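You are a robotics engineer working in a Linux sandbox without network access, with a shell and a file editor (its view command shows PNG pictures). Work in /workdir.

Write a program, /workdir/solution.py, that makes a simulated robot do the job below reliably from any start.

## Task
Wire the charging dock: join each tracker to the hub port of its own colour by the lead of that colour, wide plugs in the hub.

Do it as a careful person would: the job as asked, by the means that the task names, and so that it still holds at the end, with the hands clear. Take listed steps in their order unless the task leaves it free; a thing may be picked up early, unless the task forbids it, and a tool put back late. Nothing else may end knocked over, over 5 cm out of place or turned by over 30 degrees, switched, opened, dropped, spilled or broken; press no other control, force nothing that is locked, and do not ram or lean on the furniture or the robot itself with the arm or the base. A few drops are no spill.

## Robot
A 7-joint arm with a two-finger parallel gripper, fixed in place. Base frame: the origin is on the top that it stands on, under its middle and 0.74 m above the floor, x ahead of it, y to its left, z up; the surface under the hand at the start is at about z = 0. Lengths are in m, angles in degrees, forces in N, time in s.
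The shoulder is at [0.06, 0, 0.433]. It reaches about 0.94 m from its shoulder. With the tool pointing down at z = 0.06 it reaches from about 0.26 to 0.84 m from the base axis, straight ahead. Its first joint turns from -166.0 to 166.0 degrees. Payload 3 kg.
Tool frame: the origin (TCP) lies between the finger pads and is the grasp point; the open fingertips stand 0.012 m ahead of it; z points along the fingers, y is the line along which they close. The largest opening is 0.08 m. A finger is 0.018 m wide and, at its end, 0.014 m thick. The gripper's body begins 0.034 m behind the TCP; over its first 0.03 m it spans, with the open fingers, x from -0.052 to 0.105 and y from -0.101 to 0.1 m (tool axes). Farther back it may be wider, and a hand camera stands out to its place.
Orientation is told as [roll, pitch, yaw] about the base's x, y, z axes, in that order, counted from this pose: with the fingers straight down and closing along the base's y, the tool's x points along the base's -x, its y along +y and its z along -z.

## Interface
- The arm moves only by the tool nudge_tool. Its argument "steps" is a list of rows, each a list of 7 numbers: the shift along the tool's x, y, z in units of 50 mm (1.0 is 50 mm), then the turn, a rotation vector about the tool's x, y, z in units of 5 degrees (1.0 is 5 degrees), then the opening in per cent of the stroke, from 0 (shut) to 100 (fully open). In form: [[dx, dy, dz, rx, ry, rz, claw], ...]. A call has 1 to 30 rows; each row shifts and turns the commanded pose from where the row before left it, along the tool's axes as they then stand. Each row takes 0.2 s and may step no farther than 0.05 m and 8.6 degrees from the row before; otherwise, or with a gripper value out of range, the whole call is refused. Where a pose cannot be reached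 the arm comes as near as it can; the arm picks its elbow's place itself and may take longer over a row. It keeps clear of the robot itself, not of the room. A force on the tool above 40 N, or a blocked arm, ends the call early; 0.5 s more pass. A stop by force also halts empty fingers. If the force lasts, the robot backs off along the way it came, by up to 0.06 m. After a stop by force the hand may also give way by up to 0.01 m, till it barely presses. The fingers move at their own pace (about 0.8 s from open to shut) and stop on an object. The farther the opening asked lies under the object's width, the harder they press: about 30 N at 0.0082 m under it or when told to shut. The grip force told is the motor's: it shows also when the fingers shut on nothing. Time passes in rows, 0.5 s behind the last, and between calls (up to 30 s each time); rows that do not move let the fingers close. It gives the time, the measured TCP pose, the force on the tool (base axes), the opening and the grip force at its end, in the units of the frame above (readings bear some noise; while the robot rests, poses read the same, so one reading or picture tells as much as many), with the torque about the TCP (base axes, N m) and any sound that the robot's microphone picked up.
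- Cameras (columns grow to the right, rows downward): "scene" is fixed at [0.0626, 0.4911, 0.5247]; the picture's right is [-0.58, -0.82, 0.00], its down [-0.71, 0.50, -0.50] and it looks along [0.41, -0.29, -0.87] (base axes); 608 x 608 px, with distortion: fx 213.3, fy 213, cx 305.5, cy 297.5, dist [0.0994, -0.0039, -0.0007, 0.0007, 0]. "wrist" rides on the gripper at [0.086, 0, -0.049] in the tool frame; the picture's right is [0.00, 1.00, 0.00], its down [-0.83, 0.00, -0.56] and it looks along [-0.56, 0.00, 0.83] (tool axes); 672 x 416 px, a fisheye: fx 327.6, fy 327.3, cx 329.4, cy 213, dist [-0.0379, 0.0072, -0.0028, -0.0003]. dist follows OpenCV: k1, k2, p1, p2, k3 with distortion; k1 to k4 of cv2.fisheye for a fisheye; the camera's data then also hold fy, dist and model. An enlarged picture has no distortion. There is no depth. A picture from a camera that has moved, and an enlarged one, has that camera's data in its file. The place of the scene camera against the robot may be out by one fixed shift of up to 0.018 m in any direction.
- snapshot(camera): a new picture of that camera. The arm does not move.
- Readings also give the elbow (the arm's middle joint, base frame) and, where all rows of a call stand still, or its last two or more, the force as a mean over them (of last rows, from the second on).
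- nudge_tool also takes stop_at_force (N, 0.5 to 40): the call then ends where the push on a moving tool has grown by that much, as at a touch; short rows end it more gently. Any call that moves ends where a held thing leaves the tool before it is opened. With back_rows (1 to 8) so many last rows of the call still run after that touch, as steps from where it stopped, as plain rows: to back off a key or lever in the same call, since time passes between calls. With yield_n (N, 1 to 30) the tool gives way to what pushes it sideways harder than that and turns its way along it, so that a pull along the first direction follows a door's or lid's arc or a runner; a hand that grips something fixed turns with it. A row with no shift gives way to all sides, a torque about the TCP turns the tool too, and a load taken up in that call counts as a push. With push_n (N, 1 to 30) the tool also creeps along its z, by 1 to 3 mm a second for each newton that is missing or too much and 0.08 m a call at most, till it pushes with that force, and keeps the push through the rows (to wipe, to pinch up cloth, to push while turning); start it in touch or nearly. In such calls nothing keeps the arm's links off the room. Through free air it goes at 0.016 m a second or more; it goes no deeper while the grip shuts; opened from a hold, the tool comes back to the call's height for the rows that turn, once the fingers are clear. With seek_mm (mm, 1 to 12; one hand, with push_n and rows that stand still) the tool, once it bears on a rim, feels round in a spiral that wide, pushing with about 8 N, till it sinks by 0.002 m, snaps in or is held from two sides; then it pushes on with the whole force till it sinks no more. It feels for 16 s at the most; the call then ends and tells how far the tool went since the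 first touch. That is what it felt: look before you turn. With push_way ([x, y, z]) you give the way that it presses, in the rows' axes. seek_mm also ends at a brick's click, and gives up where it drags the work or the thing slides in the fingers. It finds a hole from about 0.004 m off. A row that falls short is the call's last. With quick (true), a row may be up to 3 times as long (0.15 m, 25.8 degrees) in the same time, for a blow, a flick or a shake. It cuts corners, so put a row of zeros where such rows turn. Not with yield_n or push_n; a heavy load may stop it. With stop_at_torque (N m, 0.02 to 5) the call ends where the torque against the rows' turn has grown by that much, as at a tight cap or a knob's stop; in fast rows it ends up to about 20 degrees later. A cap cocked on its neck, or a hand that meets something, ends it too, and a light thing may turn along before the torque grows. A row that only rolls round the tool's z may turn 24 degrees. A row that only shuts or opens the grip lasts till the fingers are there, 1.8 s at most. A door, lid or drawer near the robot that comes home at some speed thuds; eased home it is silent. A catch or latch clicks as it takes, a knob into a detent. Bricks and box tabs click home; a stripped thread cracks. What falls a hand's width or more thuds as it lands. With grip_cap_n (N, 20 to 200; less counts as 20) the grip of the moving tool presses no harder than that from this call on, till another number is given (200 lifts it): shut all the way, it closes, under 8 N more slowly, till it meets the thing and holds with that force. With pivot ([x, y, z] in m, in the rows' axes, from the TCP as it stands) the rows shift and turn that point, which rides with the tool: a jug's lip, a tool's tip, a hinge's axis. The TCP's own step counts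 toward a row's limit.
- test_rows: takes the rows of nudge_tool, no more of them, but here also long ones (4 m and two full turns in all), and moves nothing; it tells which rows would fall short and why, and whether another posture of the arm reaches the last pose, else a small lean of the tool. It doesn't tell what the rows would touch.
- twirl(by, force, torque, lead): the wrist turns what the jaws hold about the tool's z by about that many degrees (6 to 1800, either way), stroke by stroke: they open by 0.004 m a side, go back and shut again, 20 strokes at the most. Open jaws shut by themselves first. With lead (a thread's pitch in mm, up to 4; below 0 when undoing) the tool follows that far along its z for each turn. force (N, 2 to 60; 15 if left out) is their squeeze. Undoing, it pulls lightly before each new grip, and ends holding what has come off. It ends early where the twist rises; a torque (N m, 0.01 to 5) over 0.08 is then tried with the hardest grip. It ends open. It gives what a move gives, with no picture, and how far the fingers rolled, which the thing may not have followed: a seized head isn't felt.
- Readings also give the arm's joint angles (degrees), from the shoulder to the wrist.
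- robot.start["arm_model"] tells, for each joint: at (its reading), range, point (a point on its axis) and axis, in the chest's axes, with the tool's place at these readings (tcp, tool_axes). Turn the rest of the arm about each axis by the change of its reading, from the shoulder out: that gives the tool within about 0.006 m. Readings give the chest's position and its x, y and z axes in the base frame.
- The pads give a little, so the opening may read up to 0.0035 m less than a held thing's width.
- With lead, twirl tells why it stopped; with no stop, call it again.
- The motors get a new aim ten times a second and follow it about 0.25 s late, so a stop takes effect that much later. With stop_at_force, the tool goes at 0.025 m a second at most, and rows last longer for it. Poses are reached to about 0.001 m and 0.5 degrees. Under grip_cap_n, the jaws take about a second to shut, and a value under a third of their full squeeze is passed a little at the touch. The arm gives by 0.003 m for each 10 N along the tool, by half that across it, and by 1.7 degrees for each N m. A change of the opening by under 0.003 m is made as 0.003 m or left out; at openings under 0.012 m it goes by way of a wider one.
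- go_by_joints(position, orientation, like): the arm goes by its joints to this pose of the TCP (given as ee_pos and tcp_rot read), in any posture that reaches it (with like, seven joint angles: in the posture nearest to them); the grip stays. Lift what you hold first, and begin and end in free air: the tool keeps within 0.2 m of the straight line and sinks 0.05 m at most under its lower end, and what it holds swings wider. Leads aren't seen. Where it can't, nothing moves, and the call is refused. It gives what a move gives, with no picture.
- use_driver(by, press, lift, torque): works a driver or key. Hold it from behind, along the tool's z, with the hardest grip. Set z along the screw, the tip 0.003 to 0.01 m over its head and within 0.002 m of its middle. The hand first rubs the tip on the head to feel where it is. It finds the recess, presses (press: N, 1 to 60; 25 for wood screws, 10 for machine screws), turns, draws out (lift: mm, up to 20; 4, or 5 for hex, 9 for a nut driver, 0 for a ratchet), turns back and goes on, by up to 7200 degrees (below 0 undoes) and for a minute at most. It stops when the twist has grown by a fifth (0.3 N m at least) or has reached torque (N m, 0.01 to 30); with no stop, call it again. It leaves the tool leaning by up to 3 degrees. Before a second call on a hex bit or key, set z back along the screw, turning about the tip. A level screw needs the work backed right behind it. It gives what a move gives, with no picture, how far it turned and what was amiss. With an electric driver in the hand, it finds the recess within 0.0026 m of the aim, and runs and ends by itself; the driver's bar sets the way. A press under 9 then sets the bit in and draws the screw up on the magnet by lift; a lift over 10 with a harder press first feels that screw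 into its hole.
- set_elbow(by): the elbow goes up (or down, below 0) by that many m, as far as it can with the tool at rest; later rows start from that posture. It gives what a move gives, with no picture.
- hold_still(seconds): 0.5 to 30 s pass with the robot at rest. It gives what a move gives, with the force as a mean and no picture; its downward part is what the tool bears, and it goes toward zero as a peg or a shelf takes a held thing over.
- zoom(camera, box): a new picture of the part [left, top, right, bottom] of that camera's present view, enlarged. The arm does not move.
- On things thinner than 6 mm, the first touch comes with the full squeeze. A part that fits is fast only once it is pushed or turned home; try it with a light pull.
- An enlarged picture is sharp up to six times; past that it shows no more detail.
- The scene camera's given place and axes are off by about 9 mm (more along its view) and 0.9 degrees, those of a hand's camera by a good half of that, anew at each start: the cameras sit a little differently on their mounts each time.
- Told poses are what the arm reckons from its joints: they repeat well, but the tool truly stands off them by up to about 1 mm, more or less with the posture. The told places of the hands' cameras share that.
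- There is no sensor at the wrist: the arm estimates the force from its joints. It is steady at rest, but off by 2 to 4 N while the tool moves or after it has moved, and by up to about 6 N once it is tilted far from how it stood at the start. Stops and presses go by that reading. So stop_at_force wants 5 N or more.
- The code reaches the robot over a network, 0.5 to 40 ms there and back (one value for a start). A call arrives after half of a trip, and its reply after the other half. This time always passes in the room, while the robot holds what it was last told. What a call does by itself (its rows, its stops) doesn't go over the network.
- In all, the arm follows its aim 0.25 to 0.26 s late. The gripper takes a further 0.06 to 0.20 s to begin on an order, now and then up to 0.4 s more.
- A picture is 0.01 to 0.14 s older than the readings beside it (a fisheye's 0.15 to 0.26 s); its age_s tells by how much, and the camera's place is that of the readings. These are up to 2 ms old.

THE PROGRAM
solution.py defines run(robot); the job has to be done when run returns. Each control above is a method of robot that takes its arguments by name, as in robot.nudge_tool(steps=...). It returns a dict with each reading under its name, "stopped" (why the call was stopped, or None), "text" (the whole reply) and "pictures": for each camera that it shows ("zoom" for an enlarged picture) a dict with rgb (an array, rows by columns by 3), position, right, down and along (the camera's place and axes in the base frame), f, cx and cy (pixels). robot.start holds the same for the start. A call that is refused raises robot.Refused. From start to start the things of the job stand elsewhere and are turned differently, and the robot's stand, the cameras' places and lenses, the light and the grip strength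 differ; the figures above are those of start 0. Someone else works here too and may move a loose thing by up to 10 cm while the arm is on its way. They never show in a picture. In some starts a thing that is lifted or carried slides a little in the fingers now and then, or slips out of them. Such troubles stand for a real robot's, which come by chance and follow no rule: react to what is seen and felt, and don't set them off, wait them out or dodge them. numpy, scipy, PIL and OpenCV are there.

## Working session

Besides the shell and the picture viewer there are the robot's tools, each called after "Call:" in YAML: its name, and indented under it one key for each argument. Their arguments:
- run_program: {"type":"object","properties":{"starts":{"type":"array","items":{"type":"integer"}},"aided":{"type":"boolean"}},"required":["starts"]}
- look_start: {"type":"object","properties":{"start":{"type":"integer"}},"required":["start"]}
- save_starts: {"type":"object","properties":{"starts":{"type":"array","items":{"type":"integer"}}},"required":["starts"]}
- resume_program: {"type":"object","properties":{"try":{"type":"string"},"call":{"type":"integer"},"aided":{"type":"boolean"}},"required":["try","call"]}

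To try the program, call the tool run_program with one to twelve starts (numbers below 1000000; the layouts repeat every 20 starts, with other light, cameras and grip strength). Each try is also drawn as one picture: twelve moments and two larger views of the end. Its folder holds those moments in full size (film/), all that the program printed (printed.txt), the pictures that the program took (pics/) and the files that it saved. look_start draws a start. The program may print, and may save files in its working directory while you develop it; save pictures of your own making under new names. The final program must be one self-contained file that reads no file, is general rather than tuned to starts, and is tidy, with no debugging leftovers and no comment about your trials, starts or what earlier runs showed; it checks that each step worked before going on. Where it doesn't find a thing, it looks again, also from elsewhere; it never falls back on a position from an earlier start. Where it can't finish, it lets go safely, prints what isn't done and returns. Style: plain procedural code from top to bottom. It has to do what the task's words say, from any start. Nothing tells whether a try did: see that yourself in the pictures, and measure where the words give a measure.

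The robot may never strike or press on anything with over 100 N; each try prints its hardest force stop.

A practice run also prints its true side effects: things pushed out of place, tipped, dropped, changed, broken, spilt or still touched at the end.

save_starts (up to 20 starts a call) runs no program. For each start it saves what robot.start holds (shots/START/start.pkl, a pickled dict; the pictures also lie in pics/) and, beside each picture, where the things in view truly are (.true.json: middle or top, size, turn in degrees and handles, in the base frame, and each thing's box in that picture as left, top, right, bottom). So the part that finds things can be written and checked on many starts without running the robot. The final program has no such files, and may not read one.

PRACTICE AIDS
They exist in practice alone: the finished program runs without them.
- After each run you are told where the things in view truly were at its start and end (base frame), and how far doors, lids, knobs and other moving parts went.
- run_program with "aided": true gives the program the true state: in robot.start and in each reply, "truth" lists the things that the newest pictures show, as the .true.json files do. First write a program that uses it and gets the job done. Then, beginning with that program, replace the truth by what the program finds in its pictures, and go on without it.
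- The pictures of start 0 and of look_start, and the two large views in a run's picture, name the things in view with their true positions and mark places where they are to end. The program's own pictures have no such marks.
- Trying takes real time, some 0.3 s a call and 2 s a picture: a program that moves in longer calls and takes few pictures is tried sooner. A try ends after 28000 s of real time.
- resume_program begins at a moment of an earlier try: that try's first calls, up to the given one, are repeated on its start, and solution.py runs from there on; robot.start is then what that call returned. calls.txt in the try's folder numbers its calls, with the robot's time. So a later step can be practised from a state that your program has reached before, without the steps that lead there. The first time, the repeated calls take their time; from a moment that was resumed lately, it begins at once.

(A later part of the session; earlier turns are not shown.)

Call:
run_program:
  starts: [0,8,9,18,5,13]
  aided: true

```text
start 0: the program crashed; ended at 15 s after 12 calls; force stops 0; side effects: none; picture: runs/010_start0/film.png
truly, at the start (base frame, m): red lead middle [0.527, 0.468, 0.002]; wide red plug middle [0.518, 0.364, 0.005], turned 158.0 degrees; narrow red plug middle [0.463, 0.388, 0.005], turned 158.0 degrees; yellow lead middle [0.43, 0.399, 0.002]; wide yellow plug middle [0.417, 0.294, 0.005], turned 153.0 degrees; narrow yellow plug middle [0.364, 0.322, 0.005], turned 153.0 degrees; green lead middle [0.208, 0.436, 0.002]; wide green plug middle [0.264, 0.346, 0.005], turned -163.0 degrees; narrow green plug middle [0.205, 0.336, 0.005], turned -166.0 degrees; blue lead middle [0.127, 0.479, 0.002]; wide blue plug middle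 [0.142, 0.379, 0.005], turned 173.0 degrees; narrow blue plug middle [0.095, 0.383, 0.005], turned 172.0 degrees; white lead middle [0.001, 0.424, 0.002]; wide white plug middle [0.04, 0.328, 0.005], turned -175.0 degrees; narrow white plug middle [-0.02, 0.324, 0.005], turned -175.0 degrees
truly, at the end (base frame, m): red lead middle [0.527, 0.468, 0.002]; wide red plug middle [0.518, 0.364, 0.005], turned 158.0 degrees; narrow red plug middle [0.463, 0.388, 0.005], turned 158.0 degrees; yellow lead middle [0.43, 0.399, 0.002]; wide yellow plug middle [0.417, 0.294, 0.005], turned 153.0 degrees; narrow yellow plug middle [0.364, 0.322, 0.005], turned 153.0 degrees; green lead middle [0.208, 0.436, 0.002]; wide green plug middle [0.264, 0.346, 0.005], turned -163.0 degrees; narrow green plug middle [0.205, 0.336, 0.005], turned -166.0 degrees; blue lead middle [0.127, 0.479, 0.002]; wide blue plug middle [0.142, 0.379, 0.005], turned 173.0 degrees; narrow blue plug middle [0.095, 0.383, 0.005], turned 172.0 degrees; white lead middle [0.001, 0.424, 0.002]; wide white plug middle [0.04, 0.328, 0.005], turned -175.0 degrees; narrow white plug middle [-0.02, 0.324, 0.005], turned -175.0 degrees
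real s 45 cpu 2.3
Traceback (most recent call last):
  File "solution.py", line 443, in run
    try: _inner(spy)
         ~~~~~~^^^^^
  File "solution.py", line 409, in run
    camera_to(arm, dock_points(dock["pose"], [x, 0.11, 0.26]), dock["way"], 30)
                               ~~~~^^^^^^^^
TypeError: 'NoneType' object is not subscriptable

start 8: the program crashed; ended at 14 s after 12 calls; force stops 0; side effects: none; picture: runs/010_start8/film.png
truly, at the start (base frame, m): red lead middle [0.373, 0.466, 0.002]; wide red plug middle [0.419, 0.372, 0.005], turned -170.0 degrees; narrow red plug middle [0.36, 0.364, 0.005], turned -170.0 degrees; yellow lead middle [0.275, 0.438, 0.002]; wide yellow plug middle [0.297, 0.337, 0.005], turned 175.0 degrees; narrow yellow plug middle [0.238, 0.343, 0.005], turned 175.0 degrees; green lead middle [0.333, 0.357, 0.007]; wide green plug middle [0.372, 0.262, 0.005], turned -177.0 degrees; narrow green plug middle [0.312, 0.26, 0.005], turned -177.0 degrees; blue lead middle [0.155, 0.432, 0.002]; wide blue plug middle [0.155, 0.328, 0.005], turned 163.0 degrees; narrow blue plug middle [0.098, 0.347, 0.005], turned 163.0 degrees; white lead middle [-0.017, 0.366, 0.002]; wide white plug middle [0.047, 0.284, 0.005], turned -159.0 degrees; narrow white plug middle [-0.01, 0.264, 0.005], turned -159.0 degrees; cooler middle [-0.158, 0.393, 0.053], turned 180.0 degrees
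truly, at the end (base frame, m): red lead middle [0.373, 0.466, 0.002]; wide red plug middle [0.419, 0.372, 0.005], turned -170.0 degrees; narrow red plug middle [0.36, 0.364, 0.005], turned -170.0 degrees; yellow lead middle [0.275, 0.438, 0.002]; wide yellow plug middle [0.297, 0.337, 0.005], turned 175.0 degrees; narrow yellow plug middle [0.238, 0.343, 0.005], turned 175.0 degrees; green lead middle [0.333, 0.357, 0.007]; wide green plug middle [0.372, 0.262, 0.005], turned -177.0 degrees; narrow green plug middle [0.312, 0.26, 0.005], turned -177.0 degrees; blue lead middle [0.155, 0.432, 0.002]; wide blue plug middle [0.155, 0.328, 0.005], turned 163.0 degrees; narrow blue plug middle [0.098, 0.347, 0.005], turned 163.0 degrees; white lead middle [-0.017, 0.366, 0.002]; wide white plug middle [0.047, 0.284, 0.005], turned -159.0 degrees; narrow white plug middle [-0.01, 0.264, 0.005], turned -159.0 degrees
real s 48 cpu 2.8
Traceback (most recent call last):
  File "solution.py", line 443, in run
    try: _inner(spy)
         ~~~~~~^^^^^
  File "solution.py", line 409, in run
    camera_to(arm, dock_points(dock["pose"], [x, 0.11, 0.26]), dock["way"], 30)
                               ~~~~^^^^^^^^
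TypeError: 'NoneType' object is not subscriptable

start 9: the program crashed; ended at 17 s after 14 calls; force stops 0; side effects: none; picture: runs/010_start9/film.png
truly, at the start (base frame, m): red lead middle [0.472, 0.412, 0.002]; wide red plug middle [0.493, 0.309, 0.005], turned 175.0 degrees; narrow red plug middle [0.433, 0.316, 0.005], turned 175.0 degrees; yellow lead middle [0.378, 0.413, 0.002]; wide yellow plug middle [0.389, 0.309, 0.005], turned 169.0 degrees; narrow yellow plug middle [0.33, 0.322, 0.005], turned 169.0 degrees; green lead middle [0.236, 0.419, 0.003]; wide green plug middle [0.28, 0.328, 0.005], turned -174.0 degrees; narrow green plug middle [0.226, 0.314, 0.005], turned -172.0 degrees; blue lead middle [0.224, 0.353, 0.002]; wide blue plug middle [0.212, 0.248, 0.005], turned 154.0 degrees; narrow blue plug middle [0.158, 0.277, 0.005], turned 160.0 degrees; white lead middle [-0.046, 0.357, 0.002]; wide white plug middle [0.034, 0.29, 0.005], turned -147.0 degrees; narrow white plug middle [-0.017, 0.258, 0.005], turned -147.0 degrees
truly, at the end (base frame, m): red lead middle [0.472, 0.412, 0.002]; wide red plug middle [0.493, 0.309, 0.005], turned 175.0 degrees; narrow red plug middle [0.433, 0.316, 0.005], turned 175.0 degrees; yellow lead middle [0.378, 0.413, 0.002]; wide yellow plug middle [0.389, 0.309, 0.005], turned 169.0 degrees; narrow yellow plug middle [0.33, 0.322, 0.005], turned 169.0 degrees; green lead middle [0.236, 0.419, 0.003]; wide green plug middle [0.28, 0.328, 0.005], turned -174.0 degrees; narrow green plug middle [0.226, 0.314, 0.005], turned -172.0 degrees; blue lead middle [0.224, 0.353, 0.002]; wide blue plug middle [0.212, 0.248, 0.005], turned 154.0 degrees; narrow blue plug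 middle [0.158, 0.277, 0.005], turned 160.0 degrees; white lead middle [-0.046, 0.357, 0.002]; wide white plug middle [0.034, 0.29, 0.005], turned -147.0 degrees; narrow white plug middle [-0.017, 0.258, 0.005], turned -147.0 degrees
real s 54 cpu 3.0
Traceback (most recent call last):
  File "solution.py", line 443, in run
    try: _inner(spy)
         ~~~~~~^^^^^
  File "solution.py", line 409, in run
    camera_to(arm, dock_points(dock["pose"], [x, 0.11, 0.26]), dock["way"], 30)
                               ~~~~^^^^^^^^
TypeError: 'NoneType' object is not subscriptable

start 18: the program crashed; ended at 14 s after 12 calls; force stops 0; side effects: none; picture: runs/010_start18/film.png
truly, at the start (base frame, m): red lead middle [0.468, 0.53, 0.001]; wide red plug middle [0.504, 0.432, 0.005], turned -177.0 degrees; narrow red plug middle [0.444, 0.431, 0.005], turned -177.0 degrees; yellow lead middle [0.518, 0.409, 0.004]; wide yellow plug middle [0.5, 0.308, 0.005], turned 152.0 degrees; narrow yellow plug middle [0.448, 0.336, 0.005], turned 152.0 degrees; green lead middle [0.299, 0.459, 0.002]; wide green plug middle [0.367, 0.38, 0.005], turned -155.0 degrees; narrow green plug middle [0.312, 0.358, 0.005], turned -157.0 degrees; blue lead middle [0.226, 0.482, 0.003]; wide blue plug middle [0.253, 0.38, 0.005], turned -179.0 degrees; narrow blue plug middle [0.207, 0.387, 0.005], turned -176.0 degrees; white lead middle [0.138, 0.481, 0.002]; wide white plug middle [0.148, 0.376, 0.005], turned 174.0 degrees; narrow white plug middle [0.091, 0.392, 0.005], turned 166.0 degrees
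truly, at the end (base frame, m): red lead middle [0.468, 0.53, 0.001]; wide red plug middle [0.504, 0.432, 0.005], turned -177.0 degrees; narrow red plug middle [0.444, 0.431, 0.005], turned -177.0 degrees; yellow lead middle [0.518, 0.409, 0.004]; wide yellow plug middle [0.5, 0.308, 0.005], turned 152.0 degrees; narrow yellow plug middle [0.448, 0.336, 0.005], turned 152.0 degrees; green lead middle [0.299, 0.459, 0.002]; wide green plug middle [0.367, 0.38, 0.005], turned -155.0 degrees; narrow green plug middle [0.312, 0.358, 0.005], turned -157.0 degrees; blue lead middle [0.226, 0.482, 0.003]; wide blue plug middle [0.253, 0.38, 0.005], turned -179.0 degrees; narrow blue plug middle [0.207, 0.387, 0.005], turned -176.0 degrees; white lead middle [0.138, 0.481, 0.002]; wide white plug middle [0.148, 0.376, 0.005], turned 174.0 degrees; narrow white plug middle [0.091, 0.392, 0.005], turned 166.0 degrees
real s 51 cpu 3.0
Traceback (most recent call last):
  File "solution.py", line 443, in run
    try: _inner(spy)
         ~~~~~~^^^^^
  File "solution.py", line 409, in run
    camera_to(arm, dock_points(dock["pose"], [x, 0.11, 0.26]), dock["way"], 30)
                               ~~~~^^^^^^^^
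TypeError: 'NoneType' object is not subscriptable

start 5: the program crashed; ended at 16 s after 14 calls; force stops 0; side effects: none; picture: runs/010_start5/film.png
truly, at the start (base frame, m): red lead middle [0.553, 0.426, 0.003]; wide red plug middle [0.588, 0.329, 0.005], turned -176.0 degrees; narrow red plug middle [0.528, 0.326, 0.005], turned -179.0 degrees; yellow lead middle [0.494, 0.473, 0.002]; wide yellow plug middle [0.458, 0.375, 0.005], turned 149.0 degrees; narrow yellow plug middle [0.412, 0.412, 0.005], turned 142.0 degrees; green lead middle [0.326, 0.443, 0.002]; wide green plug middle [0.357, 0.343, 0.005], turned -180.0 degrees; narrow green plug middle [0.297, 0.344, 0.005], turned -180.0 degrees; blue lead middle [0.196, 0.424, 0.002]; wide blue plug middle [0.239, 0.329, 0.005], turned -173.0 degrees; narrow blue plug middle [0.179, 0.323, 0.005], turned -173.0 degrees; white lead middle [0.056, 0.439, 0.002]; wide white plug middle [0.129, 0.365, 0.005], turned -152.0 degrees; narrow white plug middle [0.076, 0.338, 0.005], turned -152.0 degrees
truly, at the end (base frame, m): red lead middle [0.553, 0.426, 0.003]; wide red plug middle [0.588, 0.329, 0.005], turned -176.0 degrees; narrow red plug middle [0.528, 0.326, 0.005], turned -179.0 degrees; yellow lead middle [0.494, 0.473, 0.002]; wide yellow plug middle [0.458, 0.375, 0.005], turned 149.0 degrees; narrow yellow plug middle [0.412, 0.412, 0.005], turned 142.0 degrees; green lead middle [0.326, 0.443, 0.002]; wide green plug middle [0.357, 0.343, 0.005], turned -180.0 degrees; narrow green plug middle [0.297, 0.344, 0.005], turned -180.0 degrees; blue lead middle [0.196, 0.424, 0.002]; wide blue plug middle [0.239, 0.329, 0.005], turned -173.0 degrees; narrow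 blue plug middle [0.179, 0.323, 0.005], turned -173.0 degrees; white lead middle [0.056, 0.439, 0.002]; wide white plug middle [0.129, 0.365, 0.005], turned -152.0 degrees; narrow white plug middle [0.076, 0.338, 0.005], turned -152.0 degrees
real s 53 cpu 3.1
Traceback (most recent call last):
  File "solution.py", line 443, in run
    try: _inner(spy)
         ~~~~~~^^^^^
  File "solution.py", line 409, in run
    camera_to(arm, dock_points(dock["pose"], [x, 0.11, 0.26]), dock["way"], 30)
                               ~~~~^^^^^^^^
TypeError: 'NoneType' object is not subscriptable

start 13: the program crashed; ended at 14 s after 12 calls; force stops 0; side effects: none; picture: runs/010_start13/film.png
truly, at the start (base frame, m): red lead middle [0.45, 0.506, 0.002]; wide red plug middle [0.509, 0.421, 0.005], turned -164.0 degrees; narrow red plug middle [0.452, 0.403, 0.005], turned -164.0 degrees; yellow lead middle [0.416, 0.515, 0.003]; wide yellow plug middle [0.4, 0.409, 0.005], turned 156.0 degrees; narrow yellow plug middle [0.348, 0.441, 0.005], turned 156.0 degrees; green lead middle [0.399, 0.416, 0.004]; wide green plug middle [0.446, 0.328, 0.005], turned -164.0 degrees; narrow green plug middle [0.388, 0.313, 0.005], turned -164.0 degrees; blue lead middle [0.232, 0.458, 0.002]; wide blue plug middle [0.275, 0.363, 0.005], turned -171.0 degrees; narrow blue plug middle [0.217, 0.357, 0.005], turned -175.0 degrees; white lead middle [0.181, 0.479, 0.004]; wide white plug middle [0.164, 0.376, 0.005], turned 154.0 degrees; narrow white plug middle [0.111, 0.404, 0.005], turned 154.0 degrees; cooler middle [-0.058, 0.443, 0.053], turned 180.0 degrees
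truly, at the end (base frame, m): red lead middle [0.45, 0.506, 0.002]; wide red plug middle [0.509, 0.421, 0.005], turned -164.0 degrees; narrow red plug middle [0.452, 0.403, 0.005], turned -164.0 degrees; yellow lead middle [0.416, 0.515, 0.003]; wide yellow plug middle [0.4, 0.409, 0.005], turned 156.0 degrees; narrow yellow plug middle [0.348, 0.441, 0.005], turned 156.0 degrees; green lead middle [0.399, 0.416, 0.004]; wide green plug middle [0.446, 0.328, 0.005], turned -164.0 degrees; narrow green plug middle [0.388, 0.313, 0.005], turned -164.0 degrees; blue lead middle [0.232, 0.458, 0.002]; wide blue plug middle [0.275, 0.363, 0.005], turned -171.0 degrees; narrow blue plug middle [0.217, 0.357, 0.005], turned -175.0 degrees; white lead middle [0.181, 0.479, 0.004]; wide white plug middle [0.164, 0.376, 0.005], turned 154.0 degrees; narrow white plug middle [0.111, 0.404, 0.005], turned 154.0 degrees
real s 52 cpu 2.8
Traceback (most recent call last):
  File "solution.py", line 443, in run
    try: _inner(spy)
         ~~~~~~^^^^^
  File "solution.py", line 409, in run
    camera_to(arm, dock_points(dock["pose"], [x, 0.11, 0.26]), dock["way"], 30)
                               ~~~~^^^^^^^^
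TypeError: 'NoneType' object is not subscriptable
```

```bash
cd /workdir; cat runs/010_start8/trace.txt | cut -c1-300; for s in 0 9 18 5 13; do grep -v '#' runs/010_start$s/trace.txt | head -4 | cut -c1-300; done
```

```text
{'middle': array([0.27080595, 0.21380357, 0.0562    ]), 'yaw': np.float64(0.0021552999214903947), 'order': ['green', 'red', 'yellow', 'white', 'blue']}
  #1 3.0 [0.3519, 0.3094, 0.1337] [-0.2, 45.1, 49.8] F [-1.3, 1.1, -2.0] w 0.0801 0.2 [42, 36, 6, 115, -5, 74, 1]  
  #2 zoom {'camera': 'wrist', 'box': [160, 0, 500, 340]}
  #3 5.3 [0.2769, 0.2382, 0.1714] [-0.1, 14.0, 90.0] F [-2.3, -1.4, -1.8] w 0.0801 0.1 [39, 4, 9, 162, -22, 27, -21]  
  #4 zoom {'camera': 'wrist', 'box': [160, 14, 500, 354]}
  #5 7.5 [0.1908, 0.3112, 0.1145] [0.3, 50.1, 130.7] F [1.5, -0.5, 0.3] w 0.0801 0.1 [64, 30, 17, 139, -50, 64, -6]  
  #6 zoom {'camera': 'wrist', 'box': [160, 0, 500, 340]}
  #7 9.6 [0.2677, 0.343, 0.0921] [-0.3, 62.2, 89.8] F [-0.2, -2.5, -4.1] w 0.0801 0.0 [58, 49, 10, 107, -26, 87, -4]  
  #8 zoom {'camera': 'wrist', 'box': [160, 0, 500, 340]}
calibration [ -3.    -5.65  -1.28  -2.91  12.82 -38.54  -6.83] [ 2.7441e+02  2.2174e+02 -1.6000e-01  2.4230e+01] 0.5 [60, 56, 87, 100]
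  #9 12.0 [0.0903, 0.3535, 0.0863] [-0.3, 62.2, 91.3] F [-0.4, -3.1, -2.2] w 0.0801 0.1 [68, 49, 18, 113, -16, 85, 9]  
  #10 zoom {'camera': 'wrist', 'box': [130, 0, 530, 400]}
  #11 14.5 [0.4508, 0.3618, 0.0862] [-0.2, 62.2, 91.2] F [-3.0, 0.8, -2.3] w 0.0801 0.1 [53, 62, 2, 80, -34, 94, -20]  
  #12 zoom {'camera': 'wrist', 'box': [130, 0, 530, 400]}
rims [(0.4, [-1.83, 0.0, -1.34]), (0.19, [-2.81, 0.0, -0.51]), (0.23, [-2.01, 0.0, -2.33]), (0.25, [2.27, 0.0, 2.3]), (0.13, [-2.58, 0.0, -1.18]), (0.3, [-1.81, 0.0, 0.2])]
None
{'middle': array([0.27611866, 0.26045395, 0.0562    ]), 'yaw': np.float64(0.013268925364870194), 'order': ['green', 'red', 'yellow', 'white', 'blue']}
calibration [-4.66 -3.07 -0.99 -7.69 11.71 22.24  4.72] [276.88 272.2    0.34 -29.76] 0.21 [60, 57, 180]
rims [(0.29, [-2.38, 0.0, 0.77]), (0.2, [-2.8, 0.0, 0.57]), (0.39, [2.41, 0.0, -2.05]), (0.2, [-0.94, 0.0, -3.0]), (0.16, [2.67, 0.0, -3.0]), (0.24, [-2.9, 0.0, 1.41])]
None
{'middle': array([0.27728964, 0.21090714, 0.0562    ]), 'yaw': np.float64(-0.009472934824107848), 'order': ['green', 'red', 'yellow', 'white', 'blue']}
calibration [ 2.56 -2.97  2.83 -2.22  1.04  0.37  1.68] [ 2.7394e+02  2.2129e+02  4.0000e-02 -7.9300e+00] 0.35 [60, 60, 63, 180]
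rims [(0.49, [-2.42, 0.0, 2.44]), (0.21, [-0.75, 0.0, 2.08]), (0.27, [0.8, 0.0, 0.37]), (0.81, [2.68, 0.0, -2.1]), (0.26, [2.76, 0.0, -2.16]), (0.2, [-1.33, 0.0, -2.97])]
None
{'middle': array([0.36991927, 0.25623369, 0.0562    ]), 'yaw': np.float64(-0.003247100549669947), 'order': ['green', 'red', 'yellow', 'white', 'blue']}
calibration [-3.1   0.07  5.31 -7.45  6.67 24.65  3.5 ] [ 3.7530e+02  2.7157e+02  2.6000e-01 -2.0060e+01] 0.31 [60, 60, 39, 162]
rims [(0.25, [-2.35, 0.0, -0.65]), (0.2, [-0.82, 0.0, 2.91]), (0.27, [1.35, 0.0, 1.32]), (0.42, [1.38, 0.0, 0.38]), (0.19, [2.35, 0.0, -0.23]), (0.13, [-1.9, 0.0, 2.52])]
None
{'middle': array([0.37226401, 0.25846828, 0.0562    ]), 'yaw': np.float64(-0.0022612016347963457), 'order': ['green', 'red', 'yellow', 'white', 'blue']}
calibration [ 0.17 -0.77 -0.94 -6.23 -4.16  5.56  1.99] [374.61 271.35   0.89  -6.87] 0.39 [60, 60, 60, 180]
rims [(0.42, [-2.65, 0.0, 1.0]), (0.23, [-0.64, 0.0, 0.88]), (0.24, [-0.07, 0.0, -1.43]), (0.79, [2.22, 0.0, -1.85]), (0.24, [0.97, 0.0, -1.95]), (0.14, [-2.94, 0.0, -0.27])]
None
{'middle': array([0.37606535, 0.26151411, 0.0562    ]), 'yaw': np.float64(0.020710533487357595), 'order': ['green', 'red', 'yellow', 'white', 'blue']}
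calibration [  1.8   -2.06  11.76  -4.26 -15.4    4.13  11.47] [ 3.7464e+02  2.7094e+02 -1.0000e-02 -5.0000e-01] 0.21 [60, 60, 60, 180]
rims [(0.46, [-2.65, 0.0, 0.7]), (0.2, [-0.76, 0.0, 0.63]), (0.19, [-0.23, 0.0, -1.29]), (0.66, [2.94, 0.0, 0.03]), (0.24, [2.05, 0.0, 0.16]), (0.16, [-1.65, 0.0, -1.67])]
None
```

```bash
cd /workdir && ls -la . src dev runs && cat src/a_base.py src/b_arm.py
```

```text
.:
total 56
drwxr-xr-x  8 agent agent  4096 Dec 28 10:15 .
drwxr-xr-x 22 root  root   4096 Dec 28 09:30 ..
drwxr-xr-x  2 agent agent  4096 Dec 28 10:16 dev
drwxr-xr-x  2 agent agent  4096 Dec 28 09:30 pics
drwxr-xr-x 17 agent agent  4096 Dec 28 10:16 runs
drwxr-xr-x 22 agent agent  4096 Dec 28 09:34 shots
-rw-r--r--  1 agent agent 20877 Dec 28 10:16 solution.py
drwxr-xr-x  2 agent agent  4096 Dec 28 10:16 src
drwxr-xr-x  3 agent agent  4096 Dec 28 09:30 start0

dev:
total 20612
drwxr-xr-x 2 agent agent    4096 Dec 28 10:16 .
drwxr-xr-x 8 agent agent    4096 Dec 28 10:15 ..
-rw-r--r-- 1 agent agent 1600226 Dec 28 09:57 a.png
-rw-r--r-- 1 agent agent 1267059 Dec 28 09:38 b.png
-rw-r--r-- 1 agent agent    2497 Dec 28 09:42 ba0.py
-rw-r--r-- 1 agent agent    4865 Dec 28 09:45 ba1.py
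-rw-r--r-- 1 agent agent    1115 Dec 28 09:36 e1.py
-rw-r--r-- 1 agent agent    1530 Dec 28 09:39 e2.py
-rw-r--r-- 1 agent agent     362 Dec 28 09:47 e3.py
-rw-r--r-- 1 agent agent     652 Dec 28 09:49 e4.py
-rw-r--r-- 1 agent agent     782 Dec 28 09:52 e5.py
-rw-r--r-- 1 agent agent    1457 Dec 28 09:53 e6.py
-rw-r--r-- 1 agent agent     976 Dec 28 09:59 e7.py
-rw-r--r-- 1 agent agent     351 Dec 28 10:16 e8.py
-rw-r--r-- 1 agent agent    1528 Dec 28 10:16 harness.py
-rw-r--r-- 1 agent agent    2796 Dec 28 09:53 lib0.py
-rw-r--r-- 1 agent agent 5375860 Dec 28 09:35 m_scene0.png
-rw-r--r-- 1 agent agent 5172793 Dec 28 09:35 m_scene1.png
-rw-r--r-- 1 agent agent 3744333 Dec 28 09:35 m_wrist0.png
-rw-r--r-- 1 agent agent 3848890 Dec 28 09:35 m_wrist1.png
-rw-r--r-- 1 agent agent     905 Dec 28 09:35 mont.py
-rw-r--r-- 1 agent agent    1287 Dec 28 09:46 pl0.py
-rw-r--r-- 1 agent agent    1215 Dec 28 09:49 pl1.py
-rw-r--r-- 1 agent agent     714 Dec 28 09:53 show.py
-rw-r--r-- 1 agent agent     457 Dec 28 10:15 t1.py
-rw-r--r-- 1 agent agent    1221 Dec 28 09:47 top0.py

runs:
total 68
drwxr-xr-x 17 agent agent 4096 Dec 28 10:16 .
drwxr-xr-x  8 agent agent 4096 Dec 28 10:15 ..
drwxr-xr-x  3 agent agent 4096 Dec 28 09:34 002_start1
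drwxr-xr-x  4 agent agent 4096 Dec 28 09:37 003_start1
drwxr-xr-x  4 agent agent 4096 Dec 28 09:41 004_start1
drwxr-xr-x  4 agent agent 4096 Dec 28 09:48 005_start3
drwxr-xr-x  4 agent agent 4096 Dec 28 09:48 005_start8
drwxr-xr-x  4 agent agent 4096 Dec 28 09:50 006_start7
drwxr-xr-x  4 agent agent 4096 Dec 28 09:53 007_start2
drwxr-xr-x  4 agent agent 4096 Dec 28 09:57 008_start1
drwxr-xr-x  4 agent agent 4096 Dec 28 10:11 009_start1
drwxr-xr-x  4 agent agent 4096 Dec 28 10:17 010_start0
drwxr-xr-x  4 agent agent 4096 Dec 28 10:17 010_start13
drwxr-xr-x  4 agent agent 4096 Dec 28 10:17 010_start18
drwxr-xr-x  4 agent agent 4096 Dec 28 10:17 010_start5
drwxr-xr-x  4 agent agent 4096 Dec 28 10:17 010_start8
drwxr-xr-x  4 agent agent 4096 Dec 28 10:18 010_start9

src:
total 32
drwxr-xr-x 2 agent agent  4096 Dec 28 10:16 .
drwxr-xr-x 8 agent agent  4096 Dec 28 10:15 ..
-rw-r--r-- 1 agent agent  4528 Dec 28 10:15 a_base.py
-rw-r--r-- 1 agent agent  3360 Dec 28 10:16 b_arm.py
-rw-r--r-- 1 agent agent 11110 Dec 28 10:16 c_dock.py
"""Wire the charging dock: each lead joins the hub port and the tracker of its colour."""
import itertools

import cv2
import numpy as np
from scipy import ndimage
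from scipy.optimize import least_squares, linear_sum_assignment
from scipy.spatial.transform import Rotation

UP = np.array([0.0, 0.0, 1.0])
COLOURS = ("red", "yellow", "green", "blue", "white")
HUES = {"red": 3.0, "yellow": 52.0, "green": 125.0, "blue": 217.0}

# The dock's build, in its own frame: x along it, y out of the ports' face, z up from the bench.
HUB_PITCH = 0.029
HUB_TOP = 0.0562
LABEL_WIDTH = 0.0222
TOP_LABEL_Y = (-0.0019, -0.0226)
FRONT_LABEL_Z = (0.0448, 0.0532)
PORT_Z = 0.034
RIMS = {"wide": (0.0139, 0.0063), "narrow": (0.0097, 0.0043)}
FIRST_TRACKER, TRACKER_PITCH = 0.114, 0.066

# The hand's build, in the tool frame.
CAMERA_AT = np.array([0.0855, 0.0, -0.0495])
CAMERA_AXES = np.array([[0.0, 1.0, 0.0], [-0.8274, 0.0, -0.5616], [-0.5616, 0.0, 0.8274]]).T
TOOL_DOWN = np.diag([-1.0, 1.0, -1.0])


def unit(v):
    return v / (np.linalg.norm(v, axis=-1, keepdims=True) + 1e-12)


def spin(rotvec):
    return Rotation.from_rotvec(rotvec).as_matrix()


def heading(angle):
    return np.array([np.cos(angle), np.sin(angle), 0.0])


def angle_between(a, b):
    return np.degrees(np.linalg.norm(Rotation.from_matrix(a.T @ b).as_rotvec()))


# ---------------------------------------------------------------- cameras

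def make_view(picture, mount=None):
    """A picture with its camera; mount holds the shift, turn and focal error found by calibration."""
    view = dict(picture)
    view["told_axes"] = Rotation.from_matrix(np.array([picture[k] for k in ("right", "down", "along")]).T).as_matrix()
    return mounted(view, np.zeros(7) if mount is None else mount)


def mounted(view, mount):
    told = view["told_axes"]
    return dict(view, axes=told @ spin(mount[3:6]), centre=view["position"] + told @ mount[:3],
                focal=view["f"] * (1 + mount[6]))


def lens_radius(view, tangent):
    """Distance from the picture's middle, in focal lengths, of a ray that has this tangent."""
    k = view.get("dist")
    if k is None:
        return tangent
    if view["model"] == "fisheye":
        a = np.arctan(tangent)
        return a * np.polyval([k[3], k[2], k[1], k[0], 1.0], a * a)
    return tangent * np.polyval([k[1], k[0], 1.0], tangent * tangent)


def project(view, points):
    q = (points - view["centre"]) @ view["axes"]
    xy = q[..., :2] / np.maximum(q[..., 2:], 1e-3)
    if view.get("dist") is not None:
        r = np.linalg.norm(xy, axis=-1, keepdims=True) + 1e-9
        xy = xy * lens_radius(view, r) / r
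    return xy * view["focal"] + [view["cx"], view["cy"]]


def rays(view, pixels):
    xy = (np.asarray(pixels, float) - [view["cx"], view["cy"]]) / view["focal"]
    if view.get("dist") is not None:
        tangents = np.tan(np.linspace(0, 1.3 if view["model"] == "fisheye" else 1.15, 400))
        r = np.linalg.norm(xy, axis=-1, keepdims=True) + 1e-9
        xy = xy * np.interp(r, lens_radius(view, tangents), tangents) / r
    return np.concatenate([xy, np.ones_like(xy[..., :1])], -1) @ view["axes"].T


def on_level(view, pixels, z):
    d = rays(view, pixels)
    return view["centre"] + d * (z - view["centre"][2]) / np.minimum(d[..., 2:], -1e-3)


def in_picture(view, pixels, margin=4):
    rows, columns = view["rgb"].shape[:2]
    return (pixels.min(-1) > margin) & (pixels[..., 0] < columns - margin) & (pixels[..., 1] < rows - margin)


def sample(image, pixels):
    """The picture's values at pixels of any shape (..., 2)."""
    flat = pixels.reshape(-1, 2).astype(np.float32)
    padded = np.resize(flat, (len(flat) // 1024 + 1, 1024, 2))
    values = cv2.remap(image, padded[..., 0], padded[..., 1], cv2.INTER_LINEAR, borderMode=cv2.BORDER_REPLICATE)
    return values.reshape(-1, *image.shape[2:])[:len(flat)].reshape(pixels.shape[:-1] + image.shape[2:])


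def balanced(rgb):
    """The picture without its colour cast, as floats."""
    image = rgb.astype(np.float32)
    some = image[::6, ::6].reshape(-1, 3)
    top = some.max(1)
    grey = some[(top > 50) & (top < 250) & (some.min(1) > 0.65 * top)]
    if len(grey) > 50:
        image /= np.median(grey / grey.mean(1, keepdims=True), axis=0)
    return image


def hue_masks(image, least=0.25):
    hsv = cv2.cvtColor(image, cv2.COLOR_RGB2HSV)
    strong = (hsv[..., 1] > least) & (hsv[..., 1] * hsv[..., 2] > 20)
    return {name: strong & (np.abs((hsv[..., 0] - hue + 180) % 360 - 180) < 23) for name, hue in HUES.items()}


# ---------------------------------------------------------------- the arm

def tool_axes(way, tilt):
    """Fingers leaning by tilt degrees from straight down toward the level direction way, camera ahead."""
    t = np.radians(tilt)
    x, z = way * np.cos(t) + UP * np.sin(t), way * np.sin(t) - UP * np.cos(t)
    return np.array([x, np.cross(z, x), z]).T


def note(arm, reply):
    """Keep the readings of a reply; after a stop the commanded pose is the measured one."""
    arm["reply"] = reply
    arm["pos"] = np.array(reply["ee_pos"], float)
    arm["axes"] = Rotation.from_euler("xyz", reply["tcp_rot"], degrees=True).as_matrix() @ TOOL_DOWN
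    arm["force"] = np.array(reply["force"], float)
    arm["width"] = reply["gripper_width"]
    if reply["stopped"] or "aim" not in arm:
        arm["aim"], arm["aim_axes"] = arm["pos"], arm["axes"]
    return reply


def leg(pos=None, axes=None, opening=None, step=0.045, rows=1):
    """One stretch of a move; what is left out stays as it is."""
    return pos, axes, opening, step, rows


def move(arm, *legs, **options):
    """Run the legs, in as few calls as may be. False where the arm was stopped."""
    rows, aims = [], []
    pos, axes = arm["aim"], arm["aim_axes"]
    for to, to_axes, opening, step, least in legs:
        to, to_axes = pos if to is None else to, axes if to_axes is None else to_axes
        if opening is not None:
            arm["opening"] = opening
        turn = Rotation.from_matrix(axes.T @ to_axes).as_rotvec()
        count = int(np.ceil(max(least, np.linalg.norm(to - pos) / step, np.degrees(np.linalg.norm(turn)) / 8.3)))
        shift = (to - pos) / count
        for _ in range(count):
            rows.append(np.r_[axes.T @ shift / 0.05, np.degrees(turn) / count / 5, arm["opening"] / 0.0008].tolist())
            pos, axes = pos + shift, axes @ spin(turn / count)
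            aims.append((pos, axes))
    arm["heard"] = ""
    for first in range(0, len(rows), 30):
        arm["aim"], arm["aim_axes"] = aims[min(first + 30, len(rows)) - 1]
        reply = note(arm, arm["robot"].nudge_tool(steps=rows[first:first + 30], **options))
        arm["heard"] += str(reply.get("heard", ""))
        if reply["stopped"]:
            return False
    return True


def fly(arm, *legs):
    """A move that ends in free air, where the measured pose has to agree with the commanded one."""
    move(arm, *legs)
    if np.linalg.norm(arm["pos"] - arm["aim"]) < 0.003 and angle_between(arm["axes"], arm["aim_axes"]) < 2:
        return not arm["reply"]["stopped"]
    arm["aim"], arm["aim_axes"] = arm["pos"], arm["axes"]
    return False


def look(arm, size=None, middle=(330, 208)):
    """A picture from the hand: the whole of it, or a square of that size enlarged."""
    if size is None:
        return make_view(arm["robot"].snapshot(camera="wrist")["pictures"]["wrist"], arm["mount"])
    left, top = int(np.clip(middle[0] - size / 2, 0, 672 - size)), int(np.clip(middle[1] - size / 2, 0, 416 - size))
    reply = arm["robot"].zoom(camera="wrist", box=[left, top, left + size, top + size])
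    return make_view(reply["pictures"]["zoom"], arm["mount"])


def camera_to(arm, place, way, tilt):
    """Bring the hand's camera to that place and let the arm come to rest."""
    axes = tool_axes(way, tilt)
    return fly(arm, leg(place - axes @ CAMERA_AT, axes), leg())
```

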